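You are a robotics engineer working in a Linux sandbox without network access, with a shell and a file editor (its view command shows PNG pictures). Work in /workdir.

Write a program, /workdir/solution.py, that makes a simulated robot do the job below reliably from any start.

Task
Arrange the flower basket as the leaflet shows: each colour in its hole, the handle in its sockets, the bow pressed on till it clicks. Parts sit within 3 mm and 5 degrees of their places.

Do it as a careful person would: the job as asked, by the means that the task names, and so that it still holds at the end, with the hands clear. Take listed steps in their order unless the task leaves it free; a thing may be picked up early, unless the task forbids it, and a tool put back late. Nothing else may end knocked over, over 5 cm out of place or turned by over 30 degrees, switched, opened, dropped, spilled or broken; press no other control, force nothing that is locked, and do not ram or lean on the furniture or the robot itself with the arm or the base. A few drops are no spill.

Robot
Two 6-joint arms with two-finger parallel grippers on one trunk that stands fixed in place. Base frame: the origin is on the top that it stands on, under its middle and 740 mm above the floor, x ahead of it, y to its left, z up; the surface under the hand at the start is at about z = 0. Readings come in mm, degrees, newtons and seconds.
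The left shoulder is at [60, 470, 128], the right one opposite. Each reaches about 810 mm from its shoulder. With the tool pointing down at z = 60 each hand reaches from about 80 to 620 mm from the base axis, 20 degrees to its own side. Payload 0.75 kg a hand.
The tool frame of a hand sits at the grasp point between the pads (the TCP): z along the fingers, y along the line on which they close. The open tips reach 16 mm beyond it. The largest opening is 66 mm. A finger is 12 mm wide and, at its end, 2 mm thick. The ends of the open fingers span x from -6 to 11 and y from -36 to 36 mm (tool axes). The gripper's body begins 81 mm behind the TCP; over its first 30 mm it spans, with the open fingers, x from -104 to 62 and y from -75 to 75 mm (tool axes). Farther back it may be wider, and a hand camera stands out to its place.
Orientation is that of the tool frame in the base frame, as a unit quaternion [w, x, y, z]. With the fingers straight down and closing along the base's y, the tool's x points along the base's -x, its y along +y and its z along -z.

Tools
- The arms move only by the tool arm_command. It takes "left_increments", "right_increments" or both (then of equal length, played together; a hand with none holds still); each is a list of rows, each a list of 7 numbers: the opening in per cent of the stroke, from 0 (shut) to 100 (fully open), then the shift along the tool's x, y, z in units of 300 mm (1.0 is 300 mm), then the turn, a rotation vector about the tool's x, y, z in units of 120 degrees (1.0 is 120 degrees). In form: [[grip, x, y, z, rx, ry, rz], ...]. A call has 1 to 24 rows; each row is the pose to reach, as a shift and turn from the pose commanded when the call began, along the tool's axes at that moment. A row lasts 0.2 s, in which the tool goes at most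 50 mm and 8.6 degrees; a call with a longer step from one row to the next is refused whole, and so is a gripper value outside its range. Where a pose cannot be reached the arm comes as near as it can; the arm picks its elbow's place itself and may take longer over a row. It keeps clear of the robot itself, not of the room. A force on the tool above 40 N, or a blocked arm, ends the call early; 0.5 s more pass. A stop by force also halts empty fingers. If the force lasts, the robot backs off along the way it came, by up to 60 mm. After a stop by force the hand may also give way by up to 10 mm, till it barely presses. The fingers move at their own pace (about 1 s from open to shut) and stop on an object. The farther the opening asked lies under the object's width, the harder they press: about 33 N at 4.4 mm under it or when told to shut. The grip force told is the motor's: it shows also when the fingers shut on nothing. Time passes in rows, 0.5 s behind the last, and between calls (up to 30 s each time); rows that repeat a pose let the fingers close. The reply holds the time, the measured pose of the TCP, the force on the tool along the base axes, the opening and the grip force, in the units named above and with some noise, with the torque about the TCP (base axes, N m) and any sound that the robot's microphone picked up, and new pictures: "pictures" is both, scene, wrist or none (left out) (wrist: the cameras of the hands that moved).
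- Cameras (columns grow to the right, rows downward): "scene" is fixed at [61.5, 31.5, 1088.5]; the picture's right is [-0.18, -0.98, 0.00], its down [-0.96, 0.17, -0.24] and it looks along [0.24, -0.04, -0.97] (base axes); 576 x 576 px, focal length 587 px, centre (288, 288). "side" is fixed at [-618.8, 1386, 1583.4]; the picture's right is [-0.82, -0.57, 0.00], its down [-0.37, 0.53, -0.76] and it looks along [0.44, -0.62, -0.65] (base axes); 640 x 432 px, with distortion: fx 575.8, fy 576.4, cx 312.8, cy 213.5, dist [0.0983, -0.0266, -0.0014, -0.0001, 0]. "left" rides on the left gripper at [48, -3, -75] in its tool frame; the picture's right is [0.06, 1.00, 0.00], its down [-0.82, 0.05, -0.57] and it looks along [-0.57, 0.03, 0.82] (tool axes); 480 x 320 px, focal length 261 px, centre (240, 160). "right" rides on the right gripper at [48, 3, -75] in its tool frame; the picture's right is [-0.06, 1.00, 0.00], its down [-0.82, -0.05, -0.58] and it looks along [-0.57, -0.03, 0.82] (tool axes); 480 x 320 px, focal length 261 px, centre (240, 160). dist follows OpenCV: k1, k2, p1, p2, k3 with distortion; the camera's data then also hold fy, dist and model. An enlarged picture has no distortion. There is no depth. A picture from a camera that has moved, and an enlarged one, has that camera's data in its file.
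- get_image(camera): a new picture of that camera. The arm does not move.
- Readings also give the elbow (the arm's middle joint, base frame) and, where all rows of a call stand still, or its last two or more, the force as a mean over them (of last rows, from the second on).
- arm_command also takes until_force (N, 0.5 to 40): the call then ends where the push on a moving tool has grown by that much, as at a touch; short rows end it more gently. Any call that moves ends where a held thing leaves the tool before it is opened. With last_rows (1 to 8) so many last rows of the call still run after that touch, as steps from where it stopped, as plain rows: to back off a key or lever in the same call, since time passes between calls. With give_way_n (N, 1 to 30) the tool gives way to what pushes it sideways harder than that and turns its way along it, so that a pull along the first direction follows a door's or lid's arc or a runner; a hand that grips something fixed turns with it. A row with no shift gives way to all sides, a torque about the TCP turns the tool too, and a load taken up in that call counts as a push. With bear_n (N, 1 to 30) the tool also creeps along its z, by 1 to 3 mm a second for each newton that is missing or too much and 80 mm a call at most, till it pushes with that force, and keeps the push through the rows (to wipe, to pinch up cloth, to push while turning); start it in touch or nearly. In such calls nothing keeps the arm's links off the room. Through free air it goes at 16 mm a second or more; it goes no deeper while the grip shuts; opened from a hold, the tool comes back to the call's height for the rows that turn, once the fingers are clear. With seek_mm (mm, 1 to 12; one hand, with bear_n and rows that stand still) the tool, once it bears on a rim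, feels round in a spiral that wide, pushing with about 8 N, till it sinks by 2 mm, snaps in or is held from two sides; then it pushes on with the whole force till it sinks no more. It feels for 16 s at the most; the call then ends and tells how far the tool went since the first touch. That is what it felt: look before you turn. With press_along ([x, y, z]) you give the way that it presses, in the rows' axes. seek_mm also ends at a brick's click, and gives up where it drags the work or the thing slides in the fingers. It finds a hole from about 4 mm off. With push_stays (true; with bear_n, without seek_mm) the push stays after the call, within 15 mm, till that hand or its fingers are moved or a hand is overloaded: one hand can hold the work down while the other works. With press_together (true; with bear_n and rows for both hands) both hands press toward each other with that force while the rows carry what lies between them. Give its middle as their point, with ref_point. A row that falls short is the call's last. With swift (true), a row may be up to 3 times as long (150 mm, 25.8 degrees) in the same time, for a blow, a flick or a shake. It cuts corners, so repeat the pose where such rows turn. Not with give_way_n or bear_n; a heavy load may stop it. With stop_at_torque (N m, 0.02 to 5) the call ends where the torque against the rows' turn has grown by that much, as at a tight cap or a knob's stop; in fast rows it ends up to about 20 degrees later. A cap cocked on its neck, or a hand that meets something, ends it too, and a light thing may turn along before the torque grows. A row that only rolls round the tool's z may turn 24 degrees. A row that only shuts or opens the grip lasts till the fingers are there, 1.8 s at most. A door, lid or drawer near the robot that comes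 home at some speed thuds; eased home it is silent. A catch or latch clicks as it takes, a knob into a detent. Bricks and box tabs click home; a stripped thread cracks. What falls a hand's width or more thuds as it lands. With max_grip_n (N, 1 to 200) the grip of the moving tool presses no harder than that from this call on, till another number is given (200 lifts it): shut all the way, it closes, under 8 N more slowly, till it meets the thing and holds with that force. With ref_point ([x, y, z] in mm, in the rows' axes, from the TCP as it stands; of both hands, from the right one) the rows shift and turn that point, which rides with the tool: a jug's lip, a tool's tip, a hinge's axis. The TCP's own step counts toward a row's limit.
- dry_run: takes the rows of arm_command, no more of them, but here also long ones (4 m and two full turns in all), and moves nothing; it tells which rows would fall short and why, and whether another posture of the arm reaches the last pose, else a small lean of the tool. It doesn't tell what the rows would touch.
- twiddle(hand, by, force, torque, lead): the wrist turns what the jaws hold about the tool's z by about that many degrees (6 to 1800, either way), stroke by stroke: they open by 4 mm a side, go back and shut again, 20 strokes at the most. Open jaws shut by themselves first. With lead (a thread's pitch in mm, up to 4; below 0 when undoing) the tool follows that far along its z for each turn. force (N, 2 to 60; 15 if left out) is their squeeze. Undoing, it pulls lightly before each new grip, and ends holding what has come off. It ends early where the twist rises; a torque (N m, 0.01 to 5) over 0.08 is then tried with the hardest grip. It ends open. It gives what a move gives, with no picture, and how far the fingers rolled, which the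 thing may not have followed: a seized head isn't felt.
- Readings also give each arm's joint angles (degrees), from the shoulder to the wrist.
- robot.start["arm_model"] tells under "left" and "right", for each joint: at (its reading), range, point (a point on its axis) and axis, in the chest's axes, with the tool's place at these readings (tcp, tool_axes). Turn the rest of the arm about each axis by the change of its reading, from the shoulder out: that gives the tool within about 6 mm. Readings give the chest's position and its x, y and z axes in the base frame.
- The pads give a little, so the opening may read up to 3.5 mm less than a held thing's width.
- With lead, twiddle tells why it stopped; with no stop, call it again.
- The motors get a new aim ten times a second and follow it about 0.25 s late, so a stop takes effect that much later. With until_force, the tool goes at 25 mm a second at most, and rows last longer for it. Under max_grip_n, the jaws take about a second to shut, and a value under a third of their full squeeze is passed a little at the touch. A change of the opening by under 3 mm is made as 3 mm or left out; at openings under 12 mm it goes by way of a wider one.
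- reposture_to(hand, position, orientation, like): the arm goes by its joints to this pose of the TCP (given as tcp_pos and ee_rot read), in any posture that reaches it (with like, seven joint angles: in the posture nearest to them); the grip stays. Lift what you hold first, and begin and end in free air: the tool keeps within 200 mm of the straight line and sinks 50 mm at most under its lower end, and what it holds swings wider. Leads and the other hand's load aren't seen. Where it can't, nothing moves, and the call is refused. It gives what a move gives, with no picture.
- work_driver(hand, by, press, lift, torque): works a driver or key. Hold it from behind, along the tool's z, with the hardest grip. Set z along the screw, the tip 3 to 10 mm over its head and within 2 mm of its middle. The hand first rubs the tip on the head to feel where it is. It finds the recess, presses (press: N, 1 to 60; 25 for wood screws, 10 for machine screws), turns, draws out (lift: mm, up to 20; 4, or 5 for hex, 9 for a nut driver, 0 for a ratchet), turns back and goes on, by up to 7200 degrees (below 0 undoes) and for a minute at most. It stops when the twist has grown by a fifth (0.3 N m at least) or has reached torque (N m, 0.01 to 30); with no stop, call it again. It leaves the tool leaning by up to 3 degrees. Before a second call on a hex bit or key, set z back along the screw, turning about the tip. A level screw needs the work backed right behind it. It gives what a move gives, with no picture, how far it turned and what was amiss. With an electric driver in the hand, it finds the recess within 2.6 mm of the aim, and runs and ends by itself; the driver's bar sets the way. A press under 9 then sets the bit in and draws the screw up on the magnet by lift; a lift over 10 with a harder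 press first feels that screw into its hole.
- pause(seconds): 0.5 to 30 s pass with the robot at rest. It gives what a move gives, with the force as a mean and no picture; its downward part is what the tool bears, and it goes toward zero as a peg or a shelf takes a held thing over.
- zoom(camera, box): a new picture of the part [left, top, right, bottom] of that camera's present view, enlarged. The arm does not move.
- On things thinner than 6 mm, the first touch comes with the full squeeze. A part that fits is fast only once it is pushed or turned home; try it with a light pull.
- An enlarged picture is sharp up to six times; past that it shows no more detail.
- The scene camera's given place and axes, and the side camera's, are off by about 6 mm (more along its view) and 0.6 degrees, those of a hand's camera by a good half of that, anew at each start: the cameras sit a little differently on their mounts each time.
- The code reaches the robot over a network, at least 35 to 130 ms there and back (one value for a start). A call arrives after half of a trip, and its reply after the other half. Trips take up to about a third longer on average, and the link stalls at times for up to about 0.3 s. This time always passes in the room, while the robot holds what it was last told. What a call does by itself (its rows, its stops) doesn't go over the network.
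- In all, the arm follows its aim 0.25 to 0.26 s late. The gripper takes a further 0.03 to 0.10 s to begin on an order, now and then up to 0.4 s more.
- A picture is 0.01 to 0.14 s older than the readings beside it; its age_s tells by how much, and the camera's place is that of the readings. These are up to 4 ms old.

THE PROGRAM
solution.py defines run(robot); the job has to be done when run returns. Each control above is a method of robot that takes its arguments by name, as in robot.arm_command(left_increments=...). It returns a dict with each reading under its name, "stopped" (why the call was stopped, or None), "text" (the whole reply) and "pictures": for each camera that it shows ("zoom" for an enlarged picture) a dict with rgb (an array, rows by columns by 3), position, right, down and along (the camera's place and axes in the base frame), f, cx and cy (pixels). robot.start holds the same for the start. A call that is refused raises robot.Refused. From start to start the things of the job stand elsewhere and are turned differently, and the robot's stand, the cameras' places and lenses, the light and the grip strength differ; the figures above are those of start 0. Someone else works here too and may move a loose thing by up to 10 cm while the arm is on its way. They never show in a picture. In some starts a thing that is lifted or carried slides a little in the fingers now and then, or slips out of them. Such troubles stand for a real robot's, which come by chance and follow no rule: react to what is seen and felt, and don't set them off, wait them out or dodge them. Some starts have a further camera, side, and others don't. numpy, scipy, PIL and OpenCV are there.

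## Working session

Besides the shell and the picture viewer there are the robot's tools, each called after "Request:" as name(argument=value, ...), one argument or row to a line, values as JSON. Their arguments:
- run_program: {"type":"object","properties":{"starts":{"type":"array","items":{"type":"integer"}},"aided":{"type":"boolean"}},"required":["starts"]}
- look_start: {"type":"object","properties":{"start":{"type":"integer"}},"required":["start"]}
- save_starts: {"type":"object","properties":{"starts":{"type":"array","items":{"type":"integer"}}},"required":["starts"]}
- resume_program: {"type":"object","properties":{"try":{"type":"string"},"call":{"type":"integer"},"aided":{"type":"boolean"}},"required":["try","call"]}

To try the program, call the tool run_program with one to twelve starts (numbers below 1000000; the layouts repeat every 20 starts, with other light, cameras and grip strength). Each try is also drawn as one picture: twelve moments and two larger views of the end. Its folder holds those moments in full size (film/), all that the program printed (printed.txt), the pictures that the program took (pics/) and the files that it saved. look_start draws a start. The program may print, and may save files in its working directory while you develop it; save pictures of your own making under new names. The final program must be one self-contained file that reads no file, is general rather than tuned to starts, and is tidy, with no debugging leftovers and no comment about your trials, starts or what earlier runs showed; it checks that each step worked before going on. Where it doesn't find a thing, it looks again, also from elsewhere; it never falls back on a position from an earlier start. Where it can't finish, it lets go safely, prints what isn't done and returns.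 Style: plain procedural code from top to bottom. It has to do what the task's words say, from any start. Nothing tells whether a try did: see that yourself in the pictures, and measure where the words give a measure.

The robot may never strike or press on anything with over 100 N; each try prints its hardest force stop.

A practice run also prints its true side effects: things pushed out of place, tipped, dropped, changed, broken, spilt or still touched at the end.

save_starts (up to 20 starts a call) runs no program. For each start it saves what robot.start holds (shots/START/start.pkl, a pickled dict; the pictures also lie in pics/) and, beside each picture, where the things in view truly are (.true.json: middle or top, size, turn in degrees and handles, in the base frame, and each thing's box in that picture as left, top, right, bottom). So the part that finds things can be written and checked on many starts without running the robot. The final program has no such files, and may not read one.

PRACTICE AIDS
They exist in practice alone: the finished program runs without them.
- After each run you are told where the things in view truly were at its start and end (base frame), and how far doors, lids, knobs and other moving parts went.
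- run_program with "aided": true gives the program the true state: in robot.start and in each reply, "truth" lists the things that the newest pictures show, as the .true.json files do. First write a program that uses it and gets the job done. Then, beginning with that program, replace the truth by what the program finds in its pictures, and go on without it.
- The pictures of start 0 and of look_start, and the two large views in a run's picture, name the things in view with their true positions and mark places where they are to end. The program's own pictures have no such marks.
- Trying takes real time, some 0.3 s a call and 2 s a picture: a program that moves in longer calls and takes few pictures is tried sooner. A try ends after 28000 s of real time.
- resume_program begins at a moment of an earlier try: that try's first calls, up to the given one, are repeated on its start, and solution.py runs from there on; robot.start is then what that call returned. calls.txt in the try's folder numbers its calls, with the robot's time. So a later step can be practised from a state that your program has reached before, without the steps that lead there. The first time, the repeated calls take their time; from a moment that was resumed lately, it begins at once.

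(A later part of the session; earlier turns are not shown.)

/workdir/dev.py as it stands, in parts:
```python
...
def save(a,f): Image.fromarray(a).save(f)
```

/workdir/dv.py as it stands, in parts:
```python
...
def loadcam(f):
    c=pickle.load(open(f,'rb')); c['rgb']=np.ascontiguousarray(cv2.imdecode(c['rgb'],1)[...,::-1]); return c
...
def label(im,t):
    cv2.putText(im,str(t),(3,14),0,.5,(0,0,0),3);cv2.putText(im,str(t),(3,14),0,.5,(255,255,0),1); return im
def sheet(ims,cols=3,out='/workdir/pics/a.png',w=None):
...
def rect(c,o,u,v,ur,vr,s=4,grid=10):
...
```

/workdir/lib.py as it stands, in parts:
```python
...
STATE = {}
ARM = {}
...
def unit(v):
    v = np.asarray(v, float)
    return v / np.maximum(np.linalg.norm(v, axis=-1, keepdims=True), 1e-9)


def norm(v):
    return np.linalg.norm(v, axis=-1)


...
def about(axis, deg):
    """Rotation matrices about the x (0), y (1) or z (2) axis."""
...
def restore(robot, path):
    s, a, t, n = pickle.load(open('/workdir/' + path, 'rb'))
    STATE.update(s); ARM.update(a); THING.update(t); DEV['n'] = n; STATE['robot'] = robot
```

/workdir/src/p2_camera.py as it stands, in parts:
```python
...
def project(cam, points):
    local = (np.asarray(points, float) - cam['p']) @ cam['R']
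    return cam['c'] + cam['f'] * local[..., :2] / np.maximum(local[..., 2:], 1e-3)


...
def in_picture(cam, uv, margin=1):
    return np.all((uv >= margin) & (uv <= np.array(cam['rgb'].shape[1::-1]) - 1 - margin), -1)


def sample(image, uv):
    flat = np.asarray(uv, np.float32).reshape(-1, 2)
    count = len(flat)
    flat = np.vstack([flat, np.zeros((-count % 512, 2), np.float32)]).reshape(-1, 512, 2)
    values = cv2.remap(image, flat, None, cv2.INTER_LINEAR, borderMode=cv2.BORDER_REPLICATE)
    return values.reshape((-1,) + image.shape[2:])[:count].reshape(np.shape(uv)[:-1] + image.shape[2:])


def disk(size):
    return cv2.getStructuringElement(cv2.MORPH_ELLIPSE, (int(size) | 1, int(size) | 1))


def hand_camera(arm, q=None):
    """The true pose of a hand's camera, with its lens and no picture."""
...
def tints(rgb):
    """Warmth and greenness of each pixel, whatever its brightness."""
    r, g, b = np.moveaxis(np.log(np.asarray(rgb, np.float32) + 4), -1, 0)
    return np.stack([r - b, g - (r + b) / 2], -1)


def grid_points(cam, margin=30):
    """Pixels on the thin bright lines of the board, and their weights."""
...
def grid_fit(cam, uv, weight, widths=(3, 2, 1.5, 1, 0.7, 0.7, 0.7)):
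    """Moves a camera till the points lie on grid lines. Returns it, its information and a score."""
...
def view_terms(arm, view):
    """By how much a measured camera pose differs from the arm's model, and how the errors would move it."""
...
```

```bash
cd /workdir && for s in $(seq 0 19); do d=$(ls -d runs/01[01]_start$s); echo -n "$s: "; grep -E 'left|right|worst|STOP' $d/log.txt | sed -E 's/^\[[^]]*\] //; s/(left|right) ([0-9]+) .*/\1 \2/; s/ +/ /g' | tr '\n' ' '; echo; done
cat >> dv.py <<'E'
def base_run(s): return ('010' if s<10 else '011')+'_start%d/'%s
def load_start(s):
    r=base_run(s); restore(None,'runs/'+r+'ck_cal.pkl')
    cs=[loadcam(f) for f in sorted(glob.glob('/workdir/runs/'+r+'cams/*.pkl'))]
    out=[]
    for c in cs:
        if c['name']=='scene': out.append(dict(c,p=STATE['scene']['p'],R=STATE['scene']['R']))
        else: out.append(dict(c,**{k:v for k,v in hand_camera(c['name'],c['q']).items() if k in('p','R','tool')}))
    return out
def truth_of(s):
    T={}
    for f in glob.glob(f'/workdir/shots/{s}/pics/*.true.json'):
        for t in json.load(open(f))['things']: T[t['name']]=t
    o=np.array(T['grey parts board']['centre'])*[1,1,0]
    out={}
    for n,t in T.items():
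        k=n.split()[0] if 'bunch' in n else n.split()[-1]
        out[k]=dict(c=np.array(t['centre'])-o,yaw=t['yaw'],tilt=t['tilt'],L=t['size'][2])
        if 'bunch' in n:
            a=np.radians(t['yaw']-90); b=np.radians(t['tilt']); up=np.array([np.sin(b)*np.cos(a),np.sin(b)*np.sin(a),np.cos(b)])
            out[k].update(up=up,head=out[k]['c']+up*(t['size'][2]/2-12.5))
    return out
E
python3 -c "
from dv import *
ims=[]
for s in range(20):
    c=[c for c in load_start(s) if c['tag']=='leaflet'][0]; T=truth_of(s); o=T['leaflet']['c'] if 'leaflet' in T else np.array([285,0,133.])
    ims.append(label(rect(c,o,-Y,unit([-190,0,-265]),(-230,230),(-175,175),0.7,0),s))
sheet(ims,5)"
```

```text
0: left 11 worst [1.14 0.93 0.47 0.18 0.2 0.09] right 11 worst [0.94 0.68 0.8 0.1 0.21 0.14] 
1: left 11 worst [0.45 0.55 0.43 0.1 0.12 0.05] right 9 worst [7.94 5.67 2.71 0.65 0.98 0.38] 
2: left 11 worst [0.85 0.66 0.44 0.18 0.18 0.12] right 11 worst [0.61 0.75 0.32 0.1 0.14 0.14] 
3: left 11 worst [0.81 0.31 0.34 0.08 0.15 0.12] right 11 worst [0.65 0.74 0.56 0.13 0.16 0.08] 
4: left 11 worst [0.7 0.43 0.39 0.09 0.1 0.09] right 11 worst [3.48 2.66 0.87 0.48 0.6 0.1 ] 
5: left 11 worst [5.66 3.57 0.6 0.54 0.99 0.1 ] right 7 worst [19.63 16.88 3.59 3.15 2.91 0.31] 
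6: left 11 worst [0.7 0.96 0.54 0.15 0.13 0.07] right 11 worst [0.87 0.7 0.52 0.08 0.16 0.06] 
7: left 11 worst [0.49 0.45 0.3 0.1 0.08 0.08] right 11 worst [0.58 0.7 0.3 0.12 0.12 0.07] 
8: left 11 worst [0.87 0.9 0.37 0.18 0.17 0.06] right 11 worst [0.93 0.42 0.56 0.07 0.17 0.11] 
9: left 11 worst [0.79 0.46 0.4 0.07 0.14 0.1 ] right 11 worst [0.73 0.64 0.77 0.1 0.17 0.08] 
10: left 11 worst [3.22 2.03 0.4 0.4 0.52 0.06] right 11 worst [0.68 0.43 0.52 0.1 0.2 0.07] 
11: left 11 worst [0.56 0.59 0.35 0.08 0.12 0.06] right 11 worst [0.79 0.38 0.68 0.13 0.16 0.09] 
12: left 11 worst [0.54 0.87 0.43 0.15 0.16 0.06] right 11 worst [0.69 0.61 0.58 0.1 0.12 0.09] 
13: left 11 worst [0.54 1.13 0.43 0.15 0.12 0.09] right 11 worst [1.28 0.79 1.03 0.15 0.21 0.09] 
14: left 10 worst [1.92 0.96 0.92 0.22 0.35 0.15] right 11 worst [0.76 0.62 0.59 0.12 0.16 0.11] 
15: left 11 worst [0.52 0.44 0.31 0.06 0.1 0.05] right 11 worst [0.56 0.47 0.52 0.09 0.12 0.11] 
16: left 11 worst [1.15 1.13 0.54 0.22 0.19 0.03] right 11 worst [1.09 0.58 0.73 0.08 0.24 0.11] 
17: left 11 worst [1.16 0.64 0.67 0.11 0.22 0.06] right 5 worst [4.36 4.25 1.29 0.64 0.65 0.24] 
18: left 11 worst [0.61 0.37 0.43 0.08 0.15 0.22] right 11 worst [0.97 0.67 0.64 0.1 0.21 0.12] 
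19: left 11 worst [0.62 0.45 0.26 0.1 0.08 0.07] right 11 worst [0.69 0.29 0.53 0.1 0.17 0.17] 
```

View /workdir/pics/a.png

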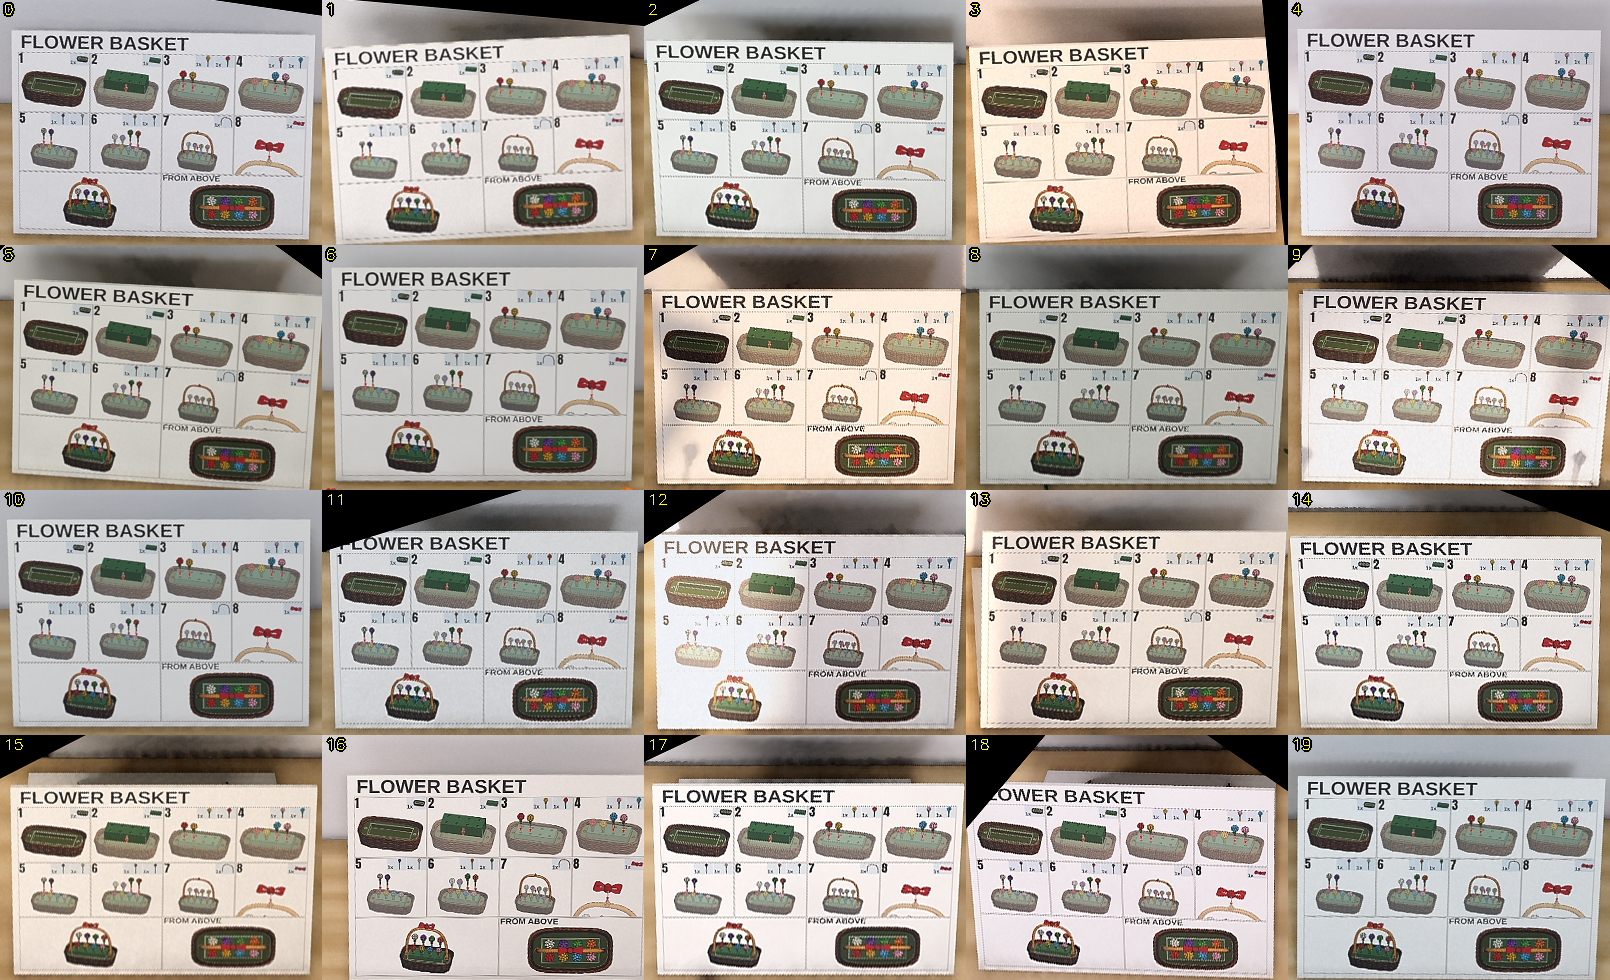

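```bash
cd /workdir; cat > t7.py <<'E'
from dv import *
ims=[]
for s,arm in((5,'right'),(17,'right'),(1,'right'),(18,'left')):
    cs=[c for c in load_start(s) if c['name']==arm]
    qs=[v[0] for v in ARM[arm]['views']]
    print(s,arm,ARM[arm]['error'][:12])
    for c in cs:
        k=[i for i,q in enumerate(qs) if norm(q-c['q'])<.3]
        uv,w=grid_points(c,10)
        sc=grid_fit(c,uv,w)[2] if len(uv)>50 else 0
        print('  ',c['id'],len(uv),round(sc,2),view_terms(arm,ARM[arm]['views'][k[0]])[0]*[1,1,1,57,57,57] if k else None)
    for c in cs[:4]:
        uv,w=grid_points(c,10)
        c['rgb'][uv[:,1].astype(int),uv[:,0].astype(int)]=(255,0,0); c['tag']=s; ims.append(c)
sheet(ims,4,w=400)
E
python3 t7.py
```

```text
5 right [ -0.45  -1.86   1.42  -2.28  -1.29  -5.95   0.13 -44.99  -2.91   0.67  -0.55   0.39]
   35 1202 0.56 [19.63 16.88  3.59 -3.15  2.91  0.12]
   37 1385 0.34 [-2.82  7.23  0.85 -0.5  -0.67  0.16]
   39 1298 0.61 [ 0.55 -0.76 -1.94  0.12 -0.1   0.09]
   41 457 0.52 [ 4.82 -1.91  0.66  0.19  0.83  0.31]
   43 2510 0.58 [-0.35 -0.98  0.61  0.33 -0.26 -0.01]
   45 1345 0.08 None
   47 765 -0.07 None
   49 992 0.25 None
   51 1348 0.62 [-5.25 -0.    0.03 -0.34 -0.38 -0.04]
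   53 511 0.61 [-4.74 -3.88  1.87  0.59 -0.57 -0.16]
   55 435 0.14 None
17 right [-0.23  0.4  -0.6   4.13  1.74 -0.57 -4.91  7.44  7.07  0.37 -0.12 -0.1 ]
   33 1192 -0.09 None
   35 945 0.08 None
   37 503 0.61 [-4.36  1.05 -0.86 -0.01 -0.65 -0.2 ]
   39 969 0.07 None
   41 841 0.57 [ 0.99 -1.    0.41 -0.07  0.22  0.02]
   43 389 0.21 None
   45 1871 -0.08 None
   47 1081 0.05 None
   49 602 0.21 None
   51 804 0.52 [-2.99  4.25  1.29 -0.43 -0.15  0.08]
   53 1396 0.04 None
   55 633 0.58 [-2.45  1.3  -0.35  0.26 -0.43  0.01]
   57 400 0.44 [ 2.48  0.25 -0.22 -0.64  0.04 -0.24]
1 right [  0.68   0.33  -0.75   1.28  -1.21   0.43  -5.8  -11.13   3.05  -0.27  -0.37   0.13]
   33 1031 0.53 [-4.36  0.8  -0.11 -0.49  0.06  0.01]
   35 1194 -0.09 None
   37 1094 0.44 [-7.94 -0.62 -0.49  0.07 -0.2  -0.08]
   39 485 0.41 [-7.55  5.58 -2.71 -0.65 -0.98 -0.38]
   41 2144 0.53 [ 1.08 -0.29  0.12  0.16 -0.07  0.06]
   43 1181 0.44 [-0.51  0.69  0.28  0.06 -0.12  0.01]
   45 753 0.35 None
   47 912 0.45 [ 3.67 -4.39  1.25  0.1   0.44  0.02]
   49 1491 0.56 [ 0.65 -0.87  0.22  0.28  0.09 -0.05]
   51 612 0.61 [-1.7  -5.67 -0.51  0.2  -0.26  0.02]
   53 623 0.59 [-2.48  1.62 -2.5  -0.26 -0.23  0.03]
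18 left [ 0.05 -0.    0.   -0.5   2.22 -3.87 -1.37 -0.03 -0.1   0.1   0.24 -0.07]
   10 3173 0.63 [ 0.61 -0.37  0.39  0.08  0.11  0.01]
   12 4036 0.57 [ 0.41 -0.36 -0.04  0.04  0.05  0.01]
   14 3488 0.63 [ 0.1   0.06 -0.31  0.02  0.03 -0.22]
   16 2084 0.57 [ 0.31  0.2   0.38 -0.01  0.05 -0.02]
   18 5222 0.61 [-0.07  0.31 -0.43 -0.05 -0.04  0.03]
   20 4864 0.58 [-0.55  0.13  0.19 -0.01 -0.11 -0.02]
   22 3268 0.59 [ 0.16 -0.3   0.18 -0.01  0.08 -0.04]
   24 3616 0.61 [ 0.14  0.17  0.19 -0.03  0.02  0.06]
   26 3953 0.62 [-0.23 -0.27 -0.22  0.04 -0.03 -0.05]
   28 2993 0.65 [ 0.1  -0.04 -0.08 -0.02 -0.04  0.09]
   30 2300 0.64 [ 0.42  0.17  0.34 -0.    0.15 -0.  ]
```

View /workdir/pics/a.png

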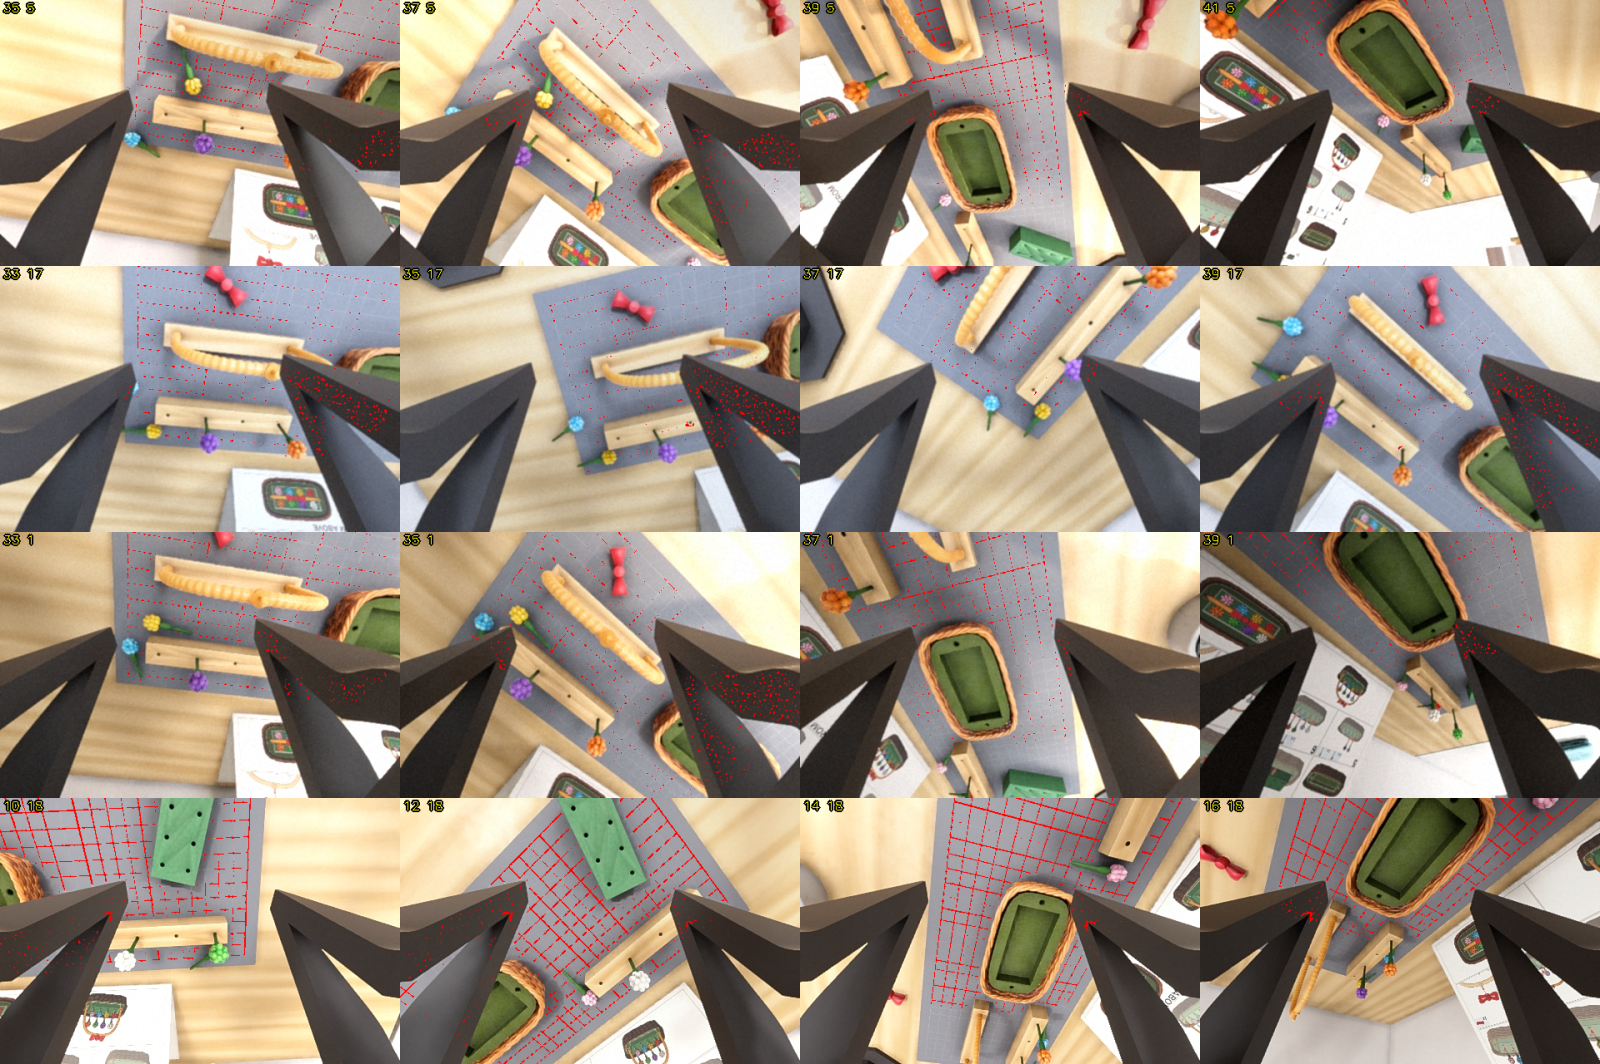

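```bash
cd /workdir && cat > t8.py <<'E'
from dv import *
BAD={(1,'right'),(5,'left'),(5,'right'),(17,'right')}
rng=np.random.default_rng(0)
def fingers_mask(c):
    m=np.zeros(c['rgb'].shape[:2],np.uint8)
    if c['name']=='scene': return m
    p,R=c['tool']
    for s in(-1,1):
        P=[[x,s*(33+y),z] for z,xs,ys in((17,(-3,9),(-1,3)),(-20,(-17,17),(2,20)),(-40,(-25,23),(4,28)),(-54,(-29,29),(6,30))) for x in xs for y in ys]
        cv2.fillConvexPoly(m,cv2.convexHull(np.clip(project(c,p+np.array(P)@R.T),-3000,3000).astype(np.int32)),1)
    return cv2.dilate(m,disk(9))
D={}
for s in range(20):
    cs=load_start(s); T=truth_of(s)
    for c in cs:
        if (s,c['name']) in BAD or (c['name']=='scene' and c['tag']!='tile') or (c['name']=='scene' and c['f']<700): continue
        m=fingers_mask(c)
        def get(P):
            uv=project(c,P); ok=in_picture(c,uv)&(sample(m,uv)==0)&((P-c['p'])@c['R'][:,2]>50)&(c['f']/norm(P-c['p'])>.7)
            return sample(c['rgb'],uv)[ok]
        B=get(np.c_[rng.uniform(-145,145,3000),rng.uniform(-395,395,3000),np.full(3000,6)])
        if len(B)<100: continue
        t=tints(B); ok=(t[:,0]<.25)&(abs(t[:,1])<.12)
        if ok.sum()<50: continue
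        grey=np.median(B[ok],0)
        S={'board':B[ok][:40]}
        for k,t in T.items():
            if 'head' in t:
                S[k]=get(t['head']+rng.normal(0,3,(40,3)).clip(-5,5))
                S['stem']=np.vstack([S.get('stem',np.zeros((0,3))),get(t['head']-t['up']*rng.uniform(18,24,(10,1)))])
        R=about(2,T['block']['yaw']); S['block']=get(T['block']['c']+np.c_[rng.uniform(-60,60,40),rng.uniform(-10,10,40),np.full(40,18)]@R.T)
        R=about(2,T['bow']['yaw']); S['bow']=get(T['bow']['c']+np.c_[rng.uniform(-25,25,40),rng.uniform(-2,2,40),np.full(40,2)]@R.T)
        S['liner']=get(np.c_[rng.uniform(-25,25,40),rng.choice([-1,1],40)*rng.uniform(68,80,40),np.full(40,44)])
        S['rim']=get(np.c_[rng.choice([-52,52],40),rng.uniform(-40,40,40),np.full(40,55)])
        S['rack']=get(np.c_[rng.uniform(65,85,40),rng.choice([-1,1],40)*rng.uniform(160,340,40),np.full(40,38)])
        S['table']=get(np.c_[rng.uniform(-260,-160,40),rng.uniform(-100,300,40),np.full(40,0)])
        y=rng.uniform(-35,35,40); S['handle']=get(np.c_[np.full(40,-35),y-250,168.5-(y/35)**2*4.5])
        for k,v in S.items():
            if len(v)>10: D.setdefault(k,[]).append((s,c['name'],grey,v))
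pickle.dump(D,open('colours.pkl','wb'))
E
python3 t8.py; cat > t9.py <<'E'
from dv import *
D=pickle.load(open('colours.pkl','rb'))
im=np.full((900,1500,3),40,np.uint8)
COL=dict(red=(255,0,0),yellow=(255,255,0),blue=(0,200,255),pink=(255,150,200),white=(255,255,255),purple=(170,60,255),green=(0,255,0),orange=(255,130,0),stem=(0,130,0),block=(0,200,150),bow=(200,0,80),liner=(130,130,0),rim=(140,70,20),rack=(230,200,150),table=(150,130,100),handle=(255,190,80),board=(130,130,160))
for k,L in D.items():
    M=[]
    for s,n,g,v in L:
        t=np.median(tints(v),0)-tints(g); l=np.log(np.median(v.mean(-1))/g.mean()); M.append(np.r_[t,l])
        cv2.circle(im,(int(450+t[0]*330),int(470-t[1]*330)),2,COL[k],-1)
    M=np.array(M); m=np.median(M,0); print('%-7s'%k,len(M),m,np.percentile(M,10,axis=0),np.percentile(M,90,axis=0))
    cv2.putText(im,k,(int(450+m[0]*330),int(470-m[1]*330)),0,.6,(255,255,255),2)
G=np.array([np.r_[tints(g),g.mean()] for s,n,g,v in D['board']]); print(np.percentile(G,[1,10,50,90,99],axis=0))
sd=[np.std([tints(g) for s2,n2,g,v in D['board'] if (s2,n2)==(s,n)],0) for s in range(20) for n in ('left','scene') if s!=5]; print(np.percentile(sd,[50,90,100],axis=0))
Image.fromarray(im).save('pics/a.png')
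E
python3 t9.py
```

```text
board   519 [-0. -0.  0.] [-0.01 -0.01 -0.04] [0.01 0.01 0.03]
stem    325 [ 0.25  0.53 -0.23] [ 0.14  0.19 -0.6 ] [0.54 0.68 0.15]
white   160 [0.11 0.03 0.49] [0.01 0.02 0.34] [0.15 0.05 0.69]
green   106 [ 0.28  0.7  -0.12] [ 0.22  0.62 -0.33] [0.37 0.81 0.12]
block   214 [-0.04  0.38 -0.11] [-0.06  0.35 -0.18] [-0.01  0.42 -0.01]
liner   219 [ 0.51  0.37 -0.41] [ 0.47  0.33 -0.56] [ 0.58  0.42 -0.3 ]
rack    288 [0.55 0.09 0.3 ] [0.43 0.08 0.17] [0.63 0.12 0.42]
red     125 [ 1.56 -0.56 -0.25] [ 1.22 -0.63 -0.4 ] [ 1.9  -0.44 -0.09]
rim     152 [0.95 0.12 0.21] [0.61 0.07 0.02] [1.15 0.17 0.36]
yellow  113 [1.76 0.66 0.12] [ 0.83  0.36 -0.22] [2.31 0.88 0.27]
blue    116 [-0.85  0.3   0.24] [-1.04  0.24  0.03] [-0.61  0.36  0.39]
purple  133 [-0.17 -0.53  0.13] [-0.21 -0.6  -0.01] [-0.13 -0.48  0.27]
handle  184 [0.7  0.16 0.35] [0.38 0.12 0.22] [0.98 0.21 0.48]
pink    114 [ 0.21 -0.14  0.34] [ 0.04 -0.25 -0.45] [0.32 0.27 0.51]
orange  178 [1.65 0.23 0.01] [ 1.19  0.14 -0.22] [1.97 0.33 0.21]
bow     103 [ 0.98 -0.55 -0.01] [ 0.79 -0.66 -0.1 ] [ 1.13 -0.38  0.13]
table   47 [0.39 0.07 0.37] [0.28 0.06 0.3 ] [0.46 0.09 0.42]
[[ -0.17  -0.06  86.18]
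 [ -0.14  -0.04 110.6 ]
 [ -0.06  -0.03 138.33]
 [  0.02  -0.01 168.  ]
 [  0.08   0.   198.5 ]]
[[0.01 0.  ]
 [0.04 0.01]
 [0.07 0.01]]
```

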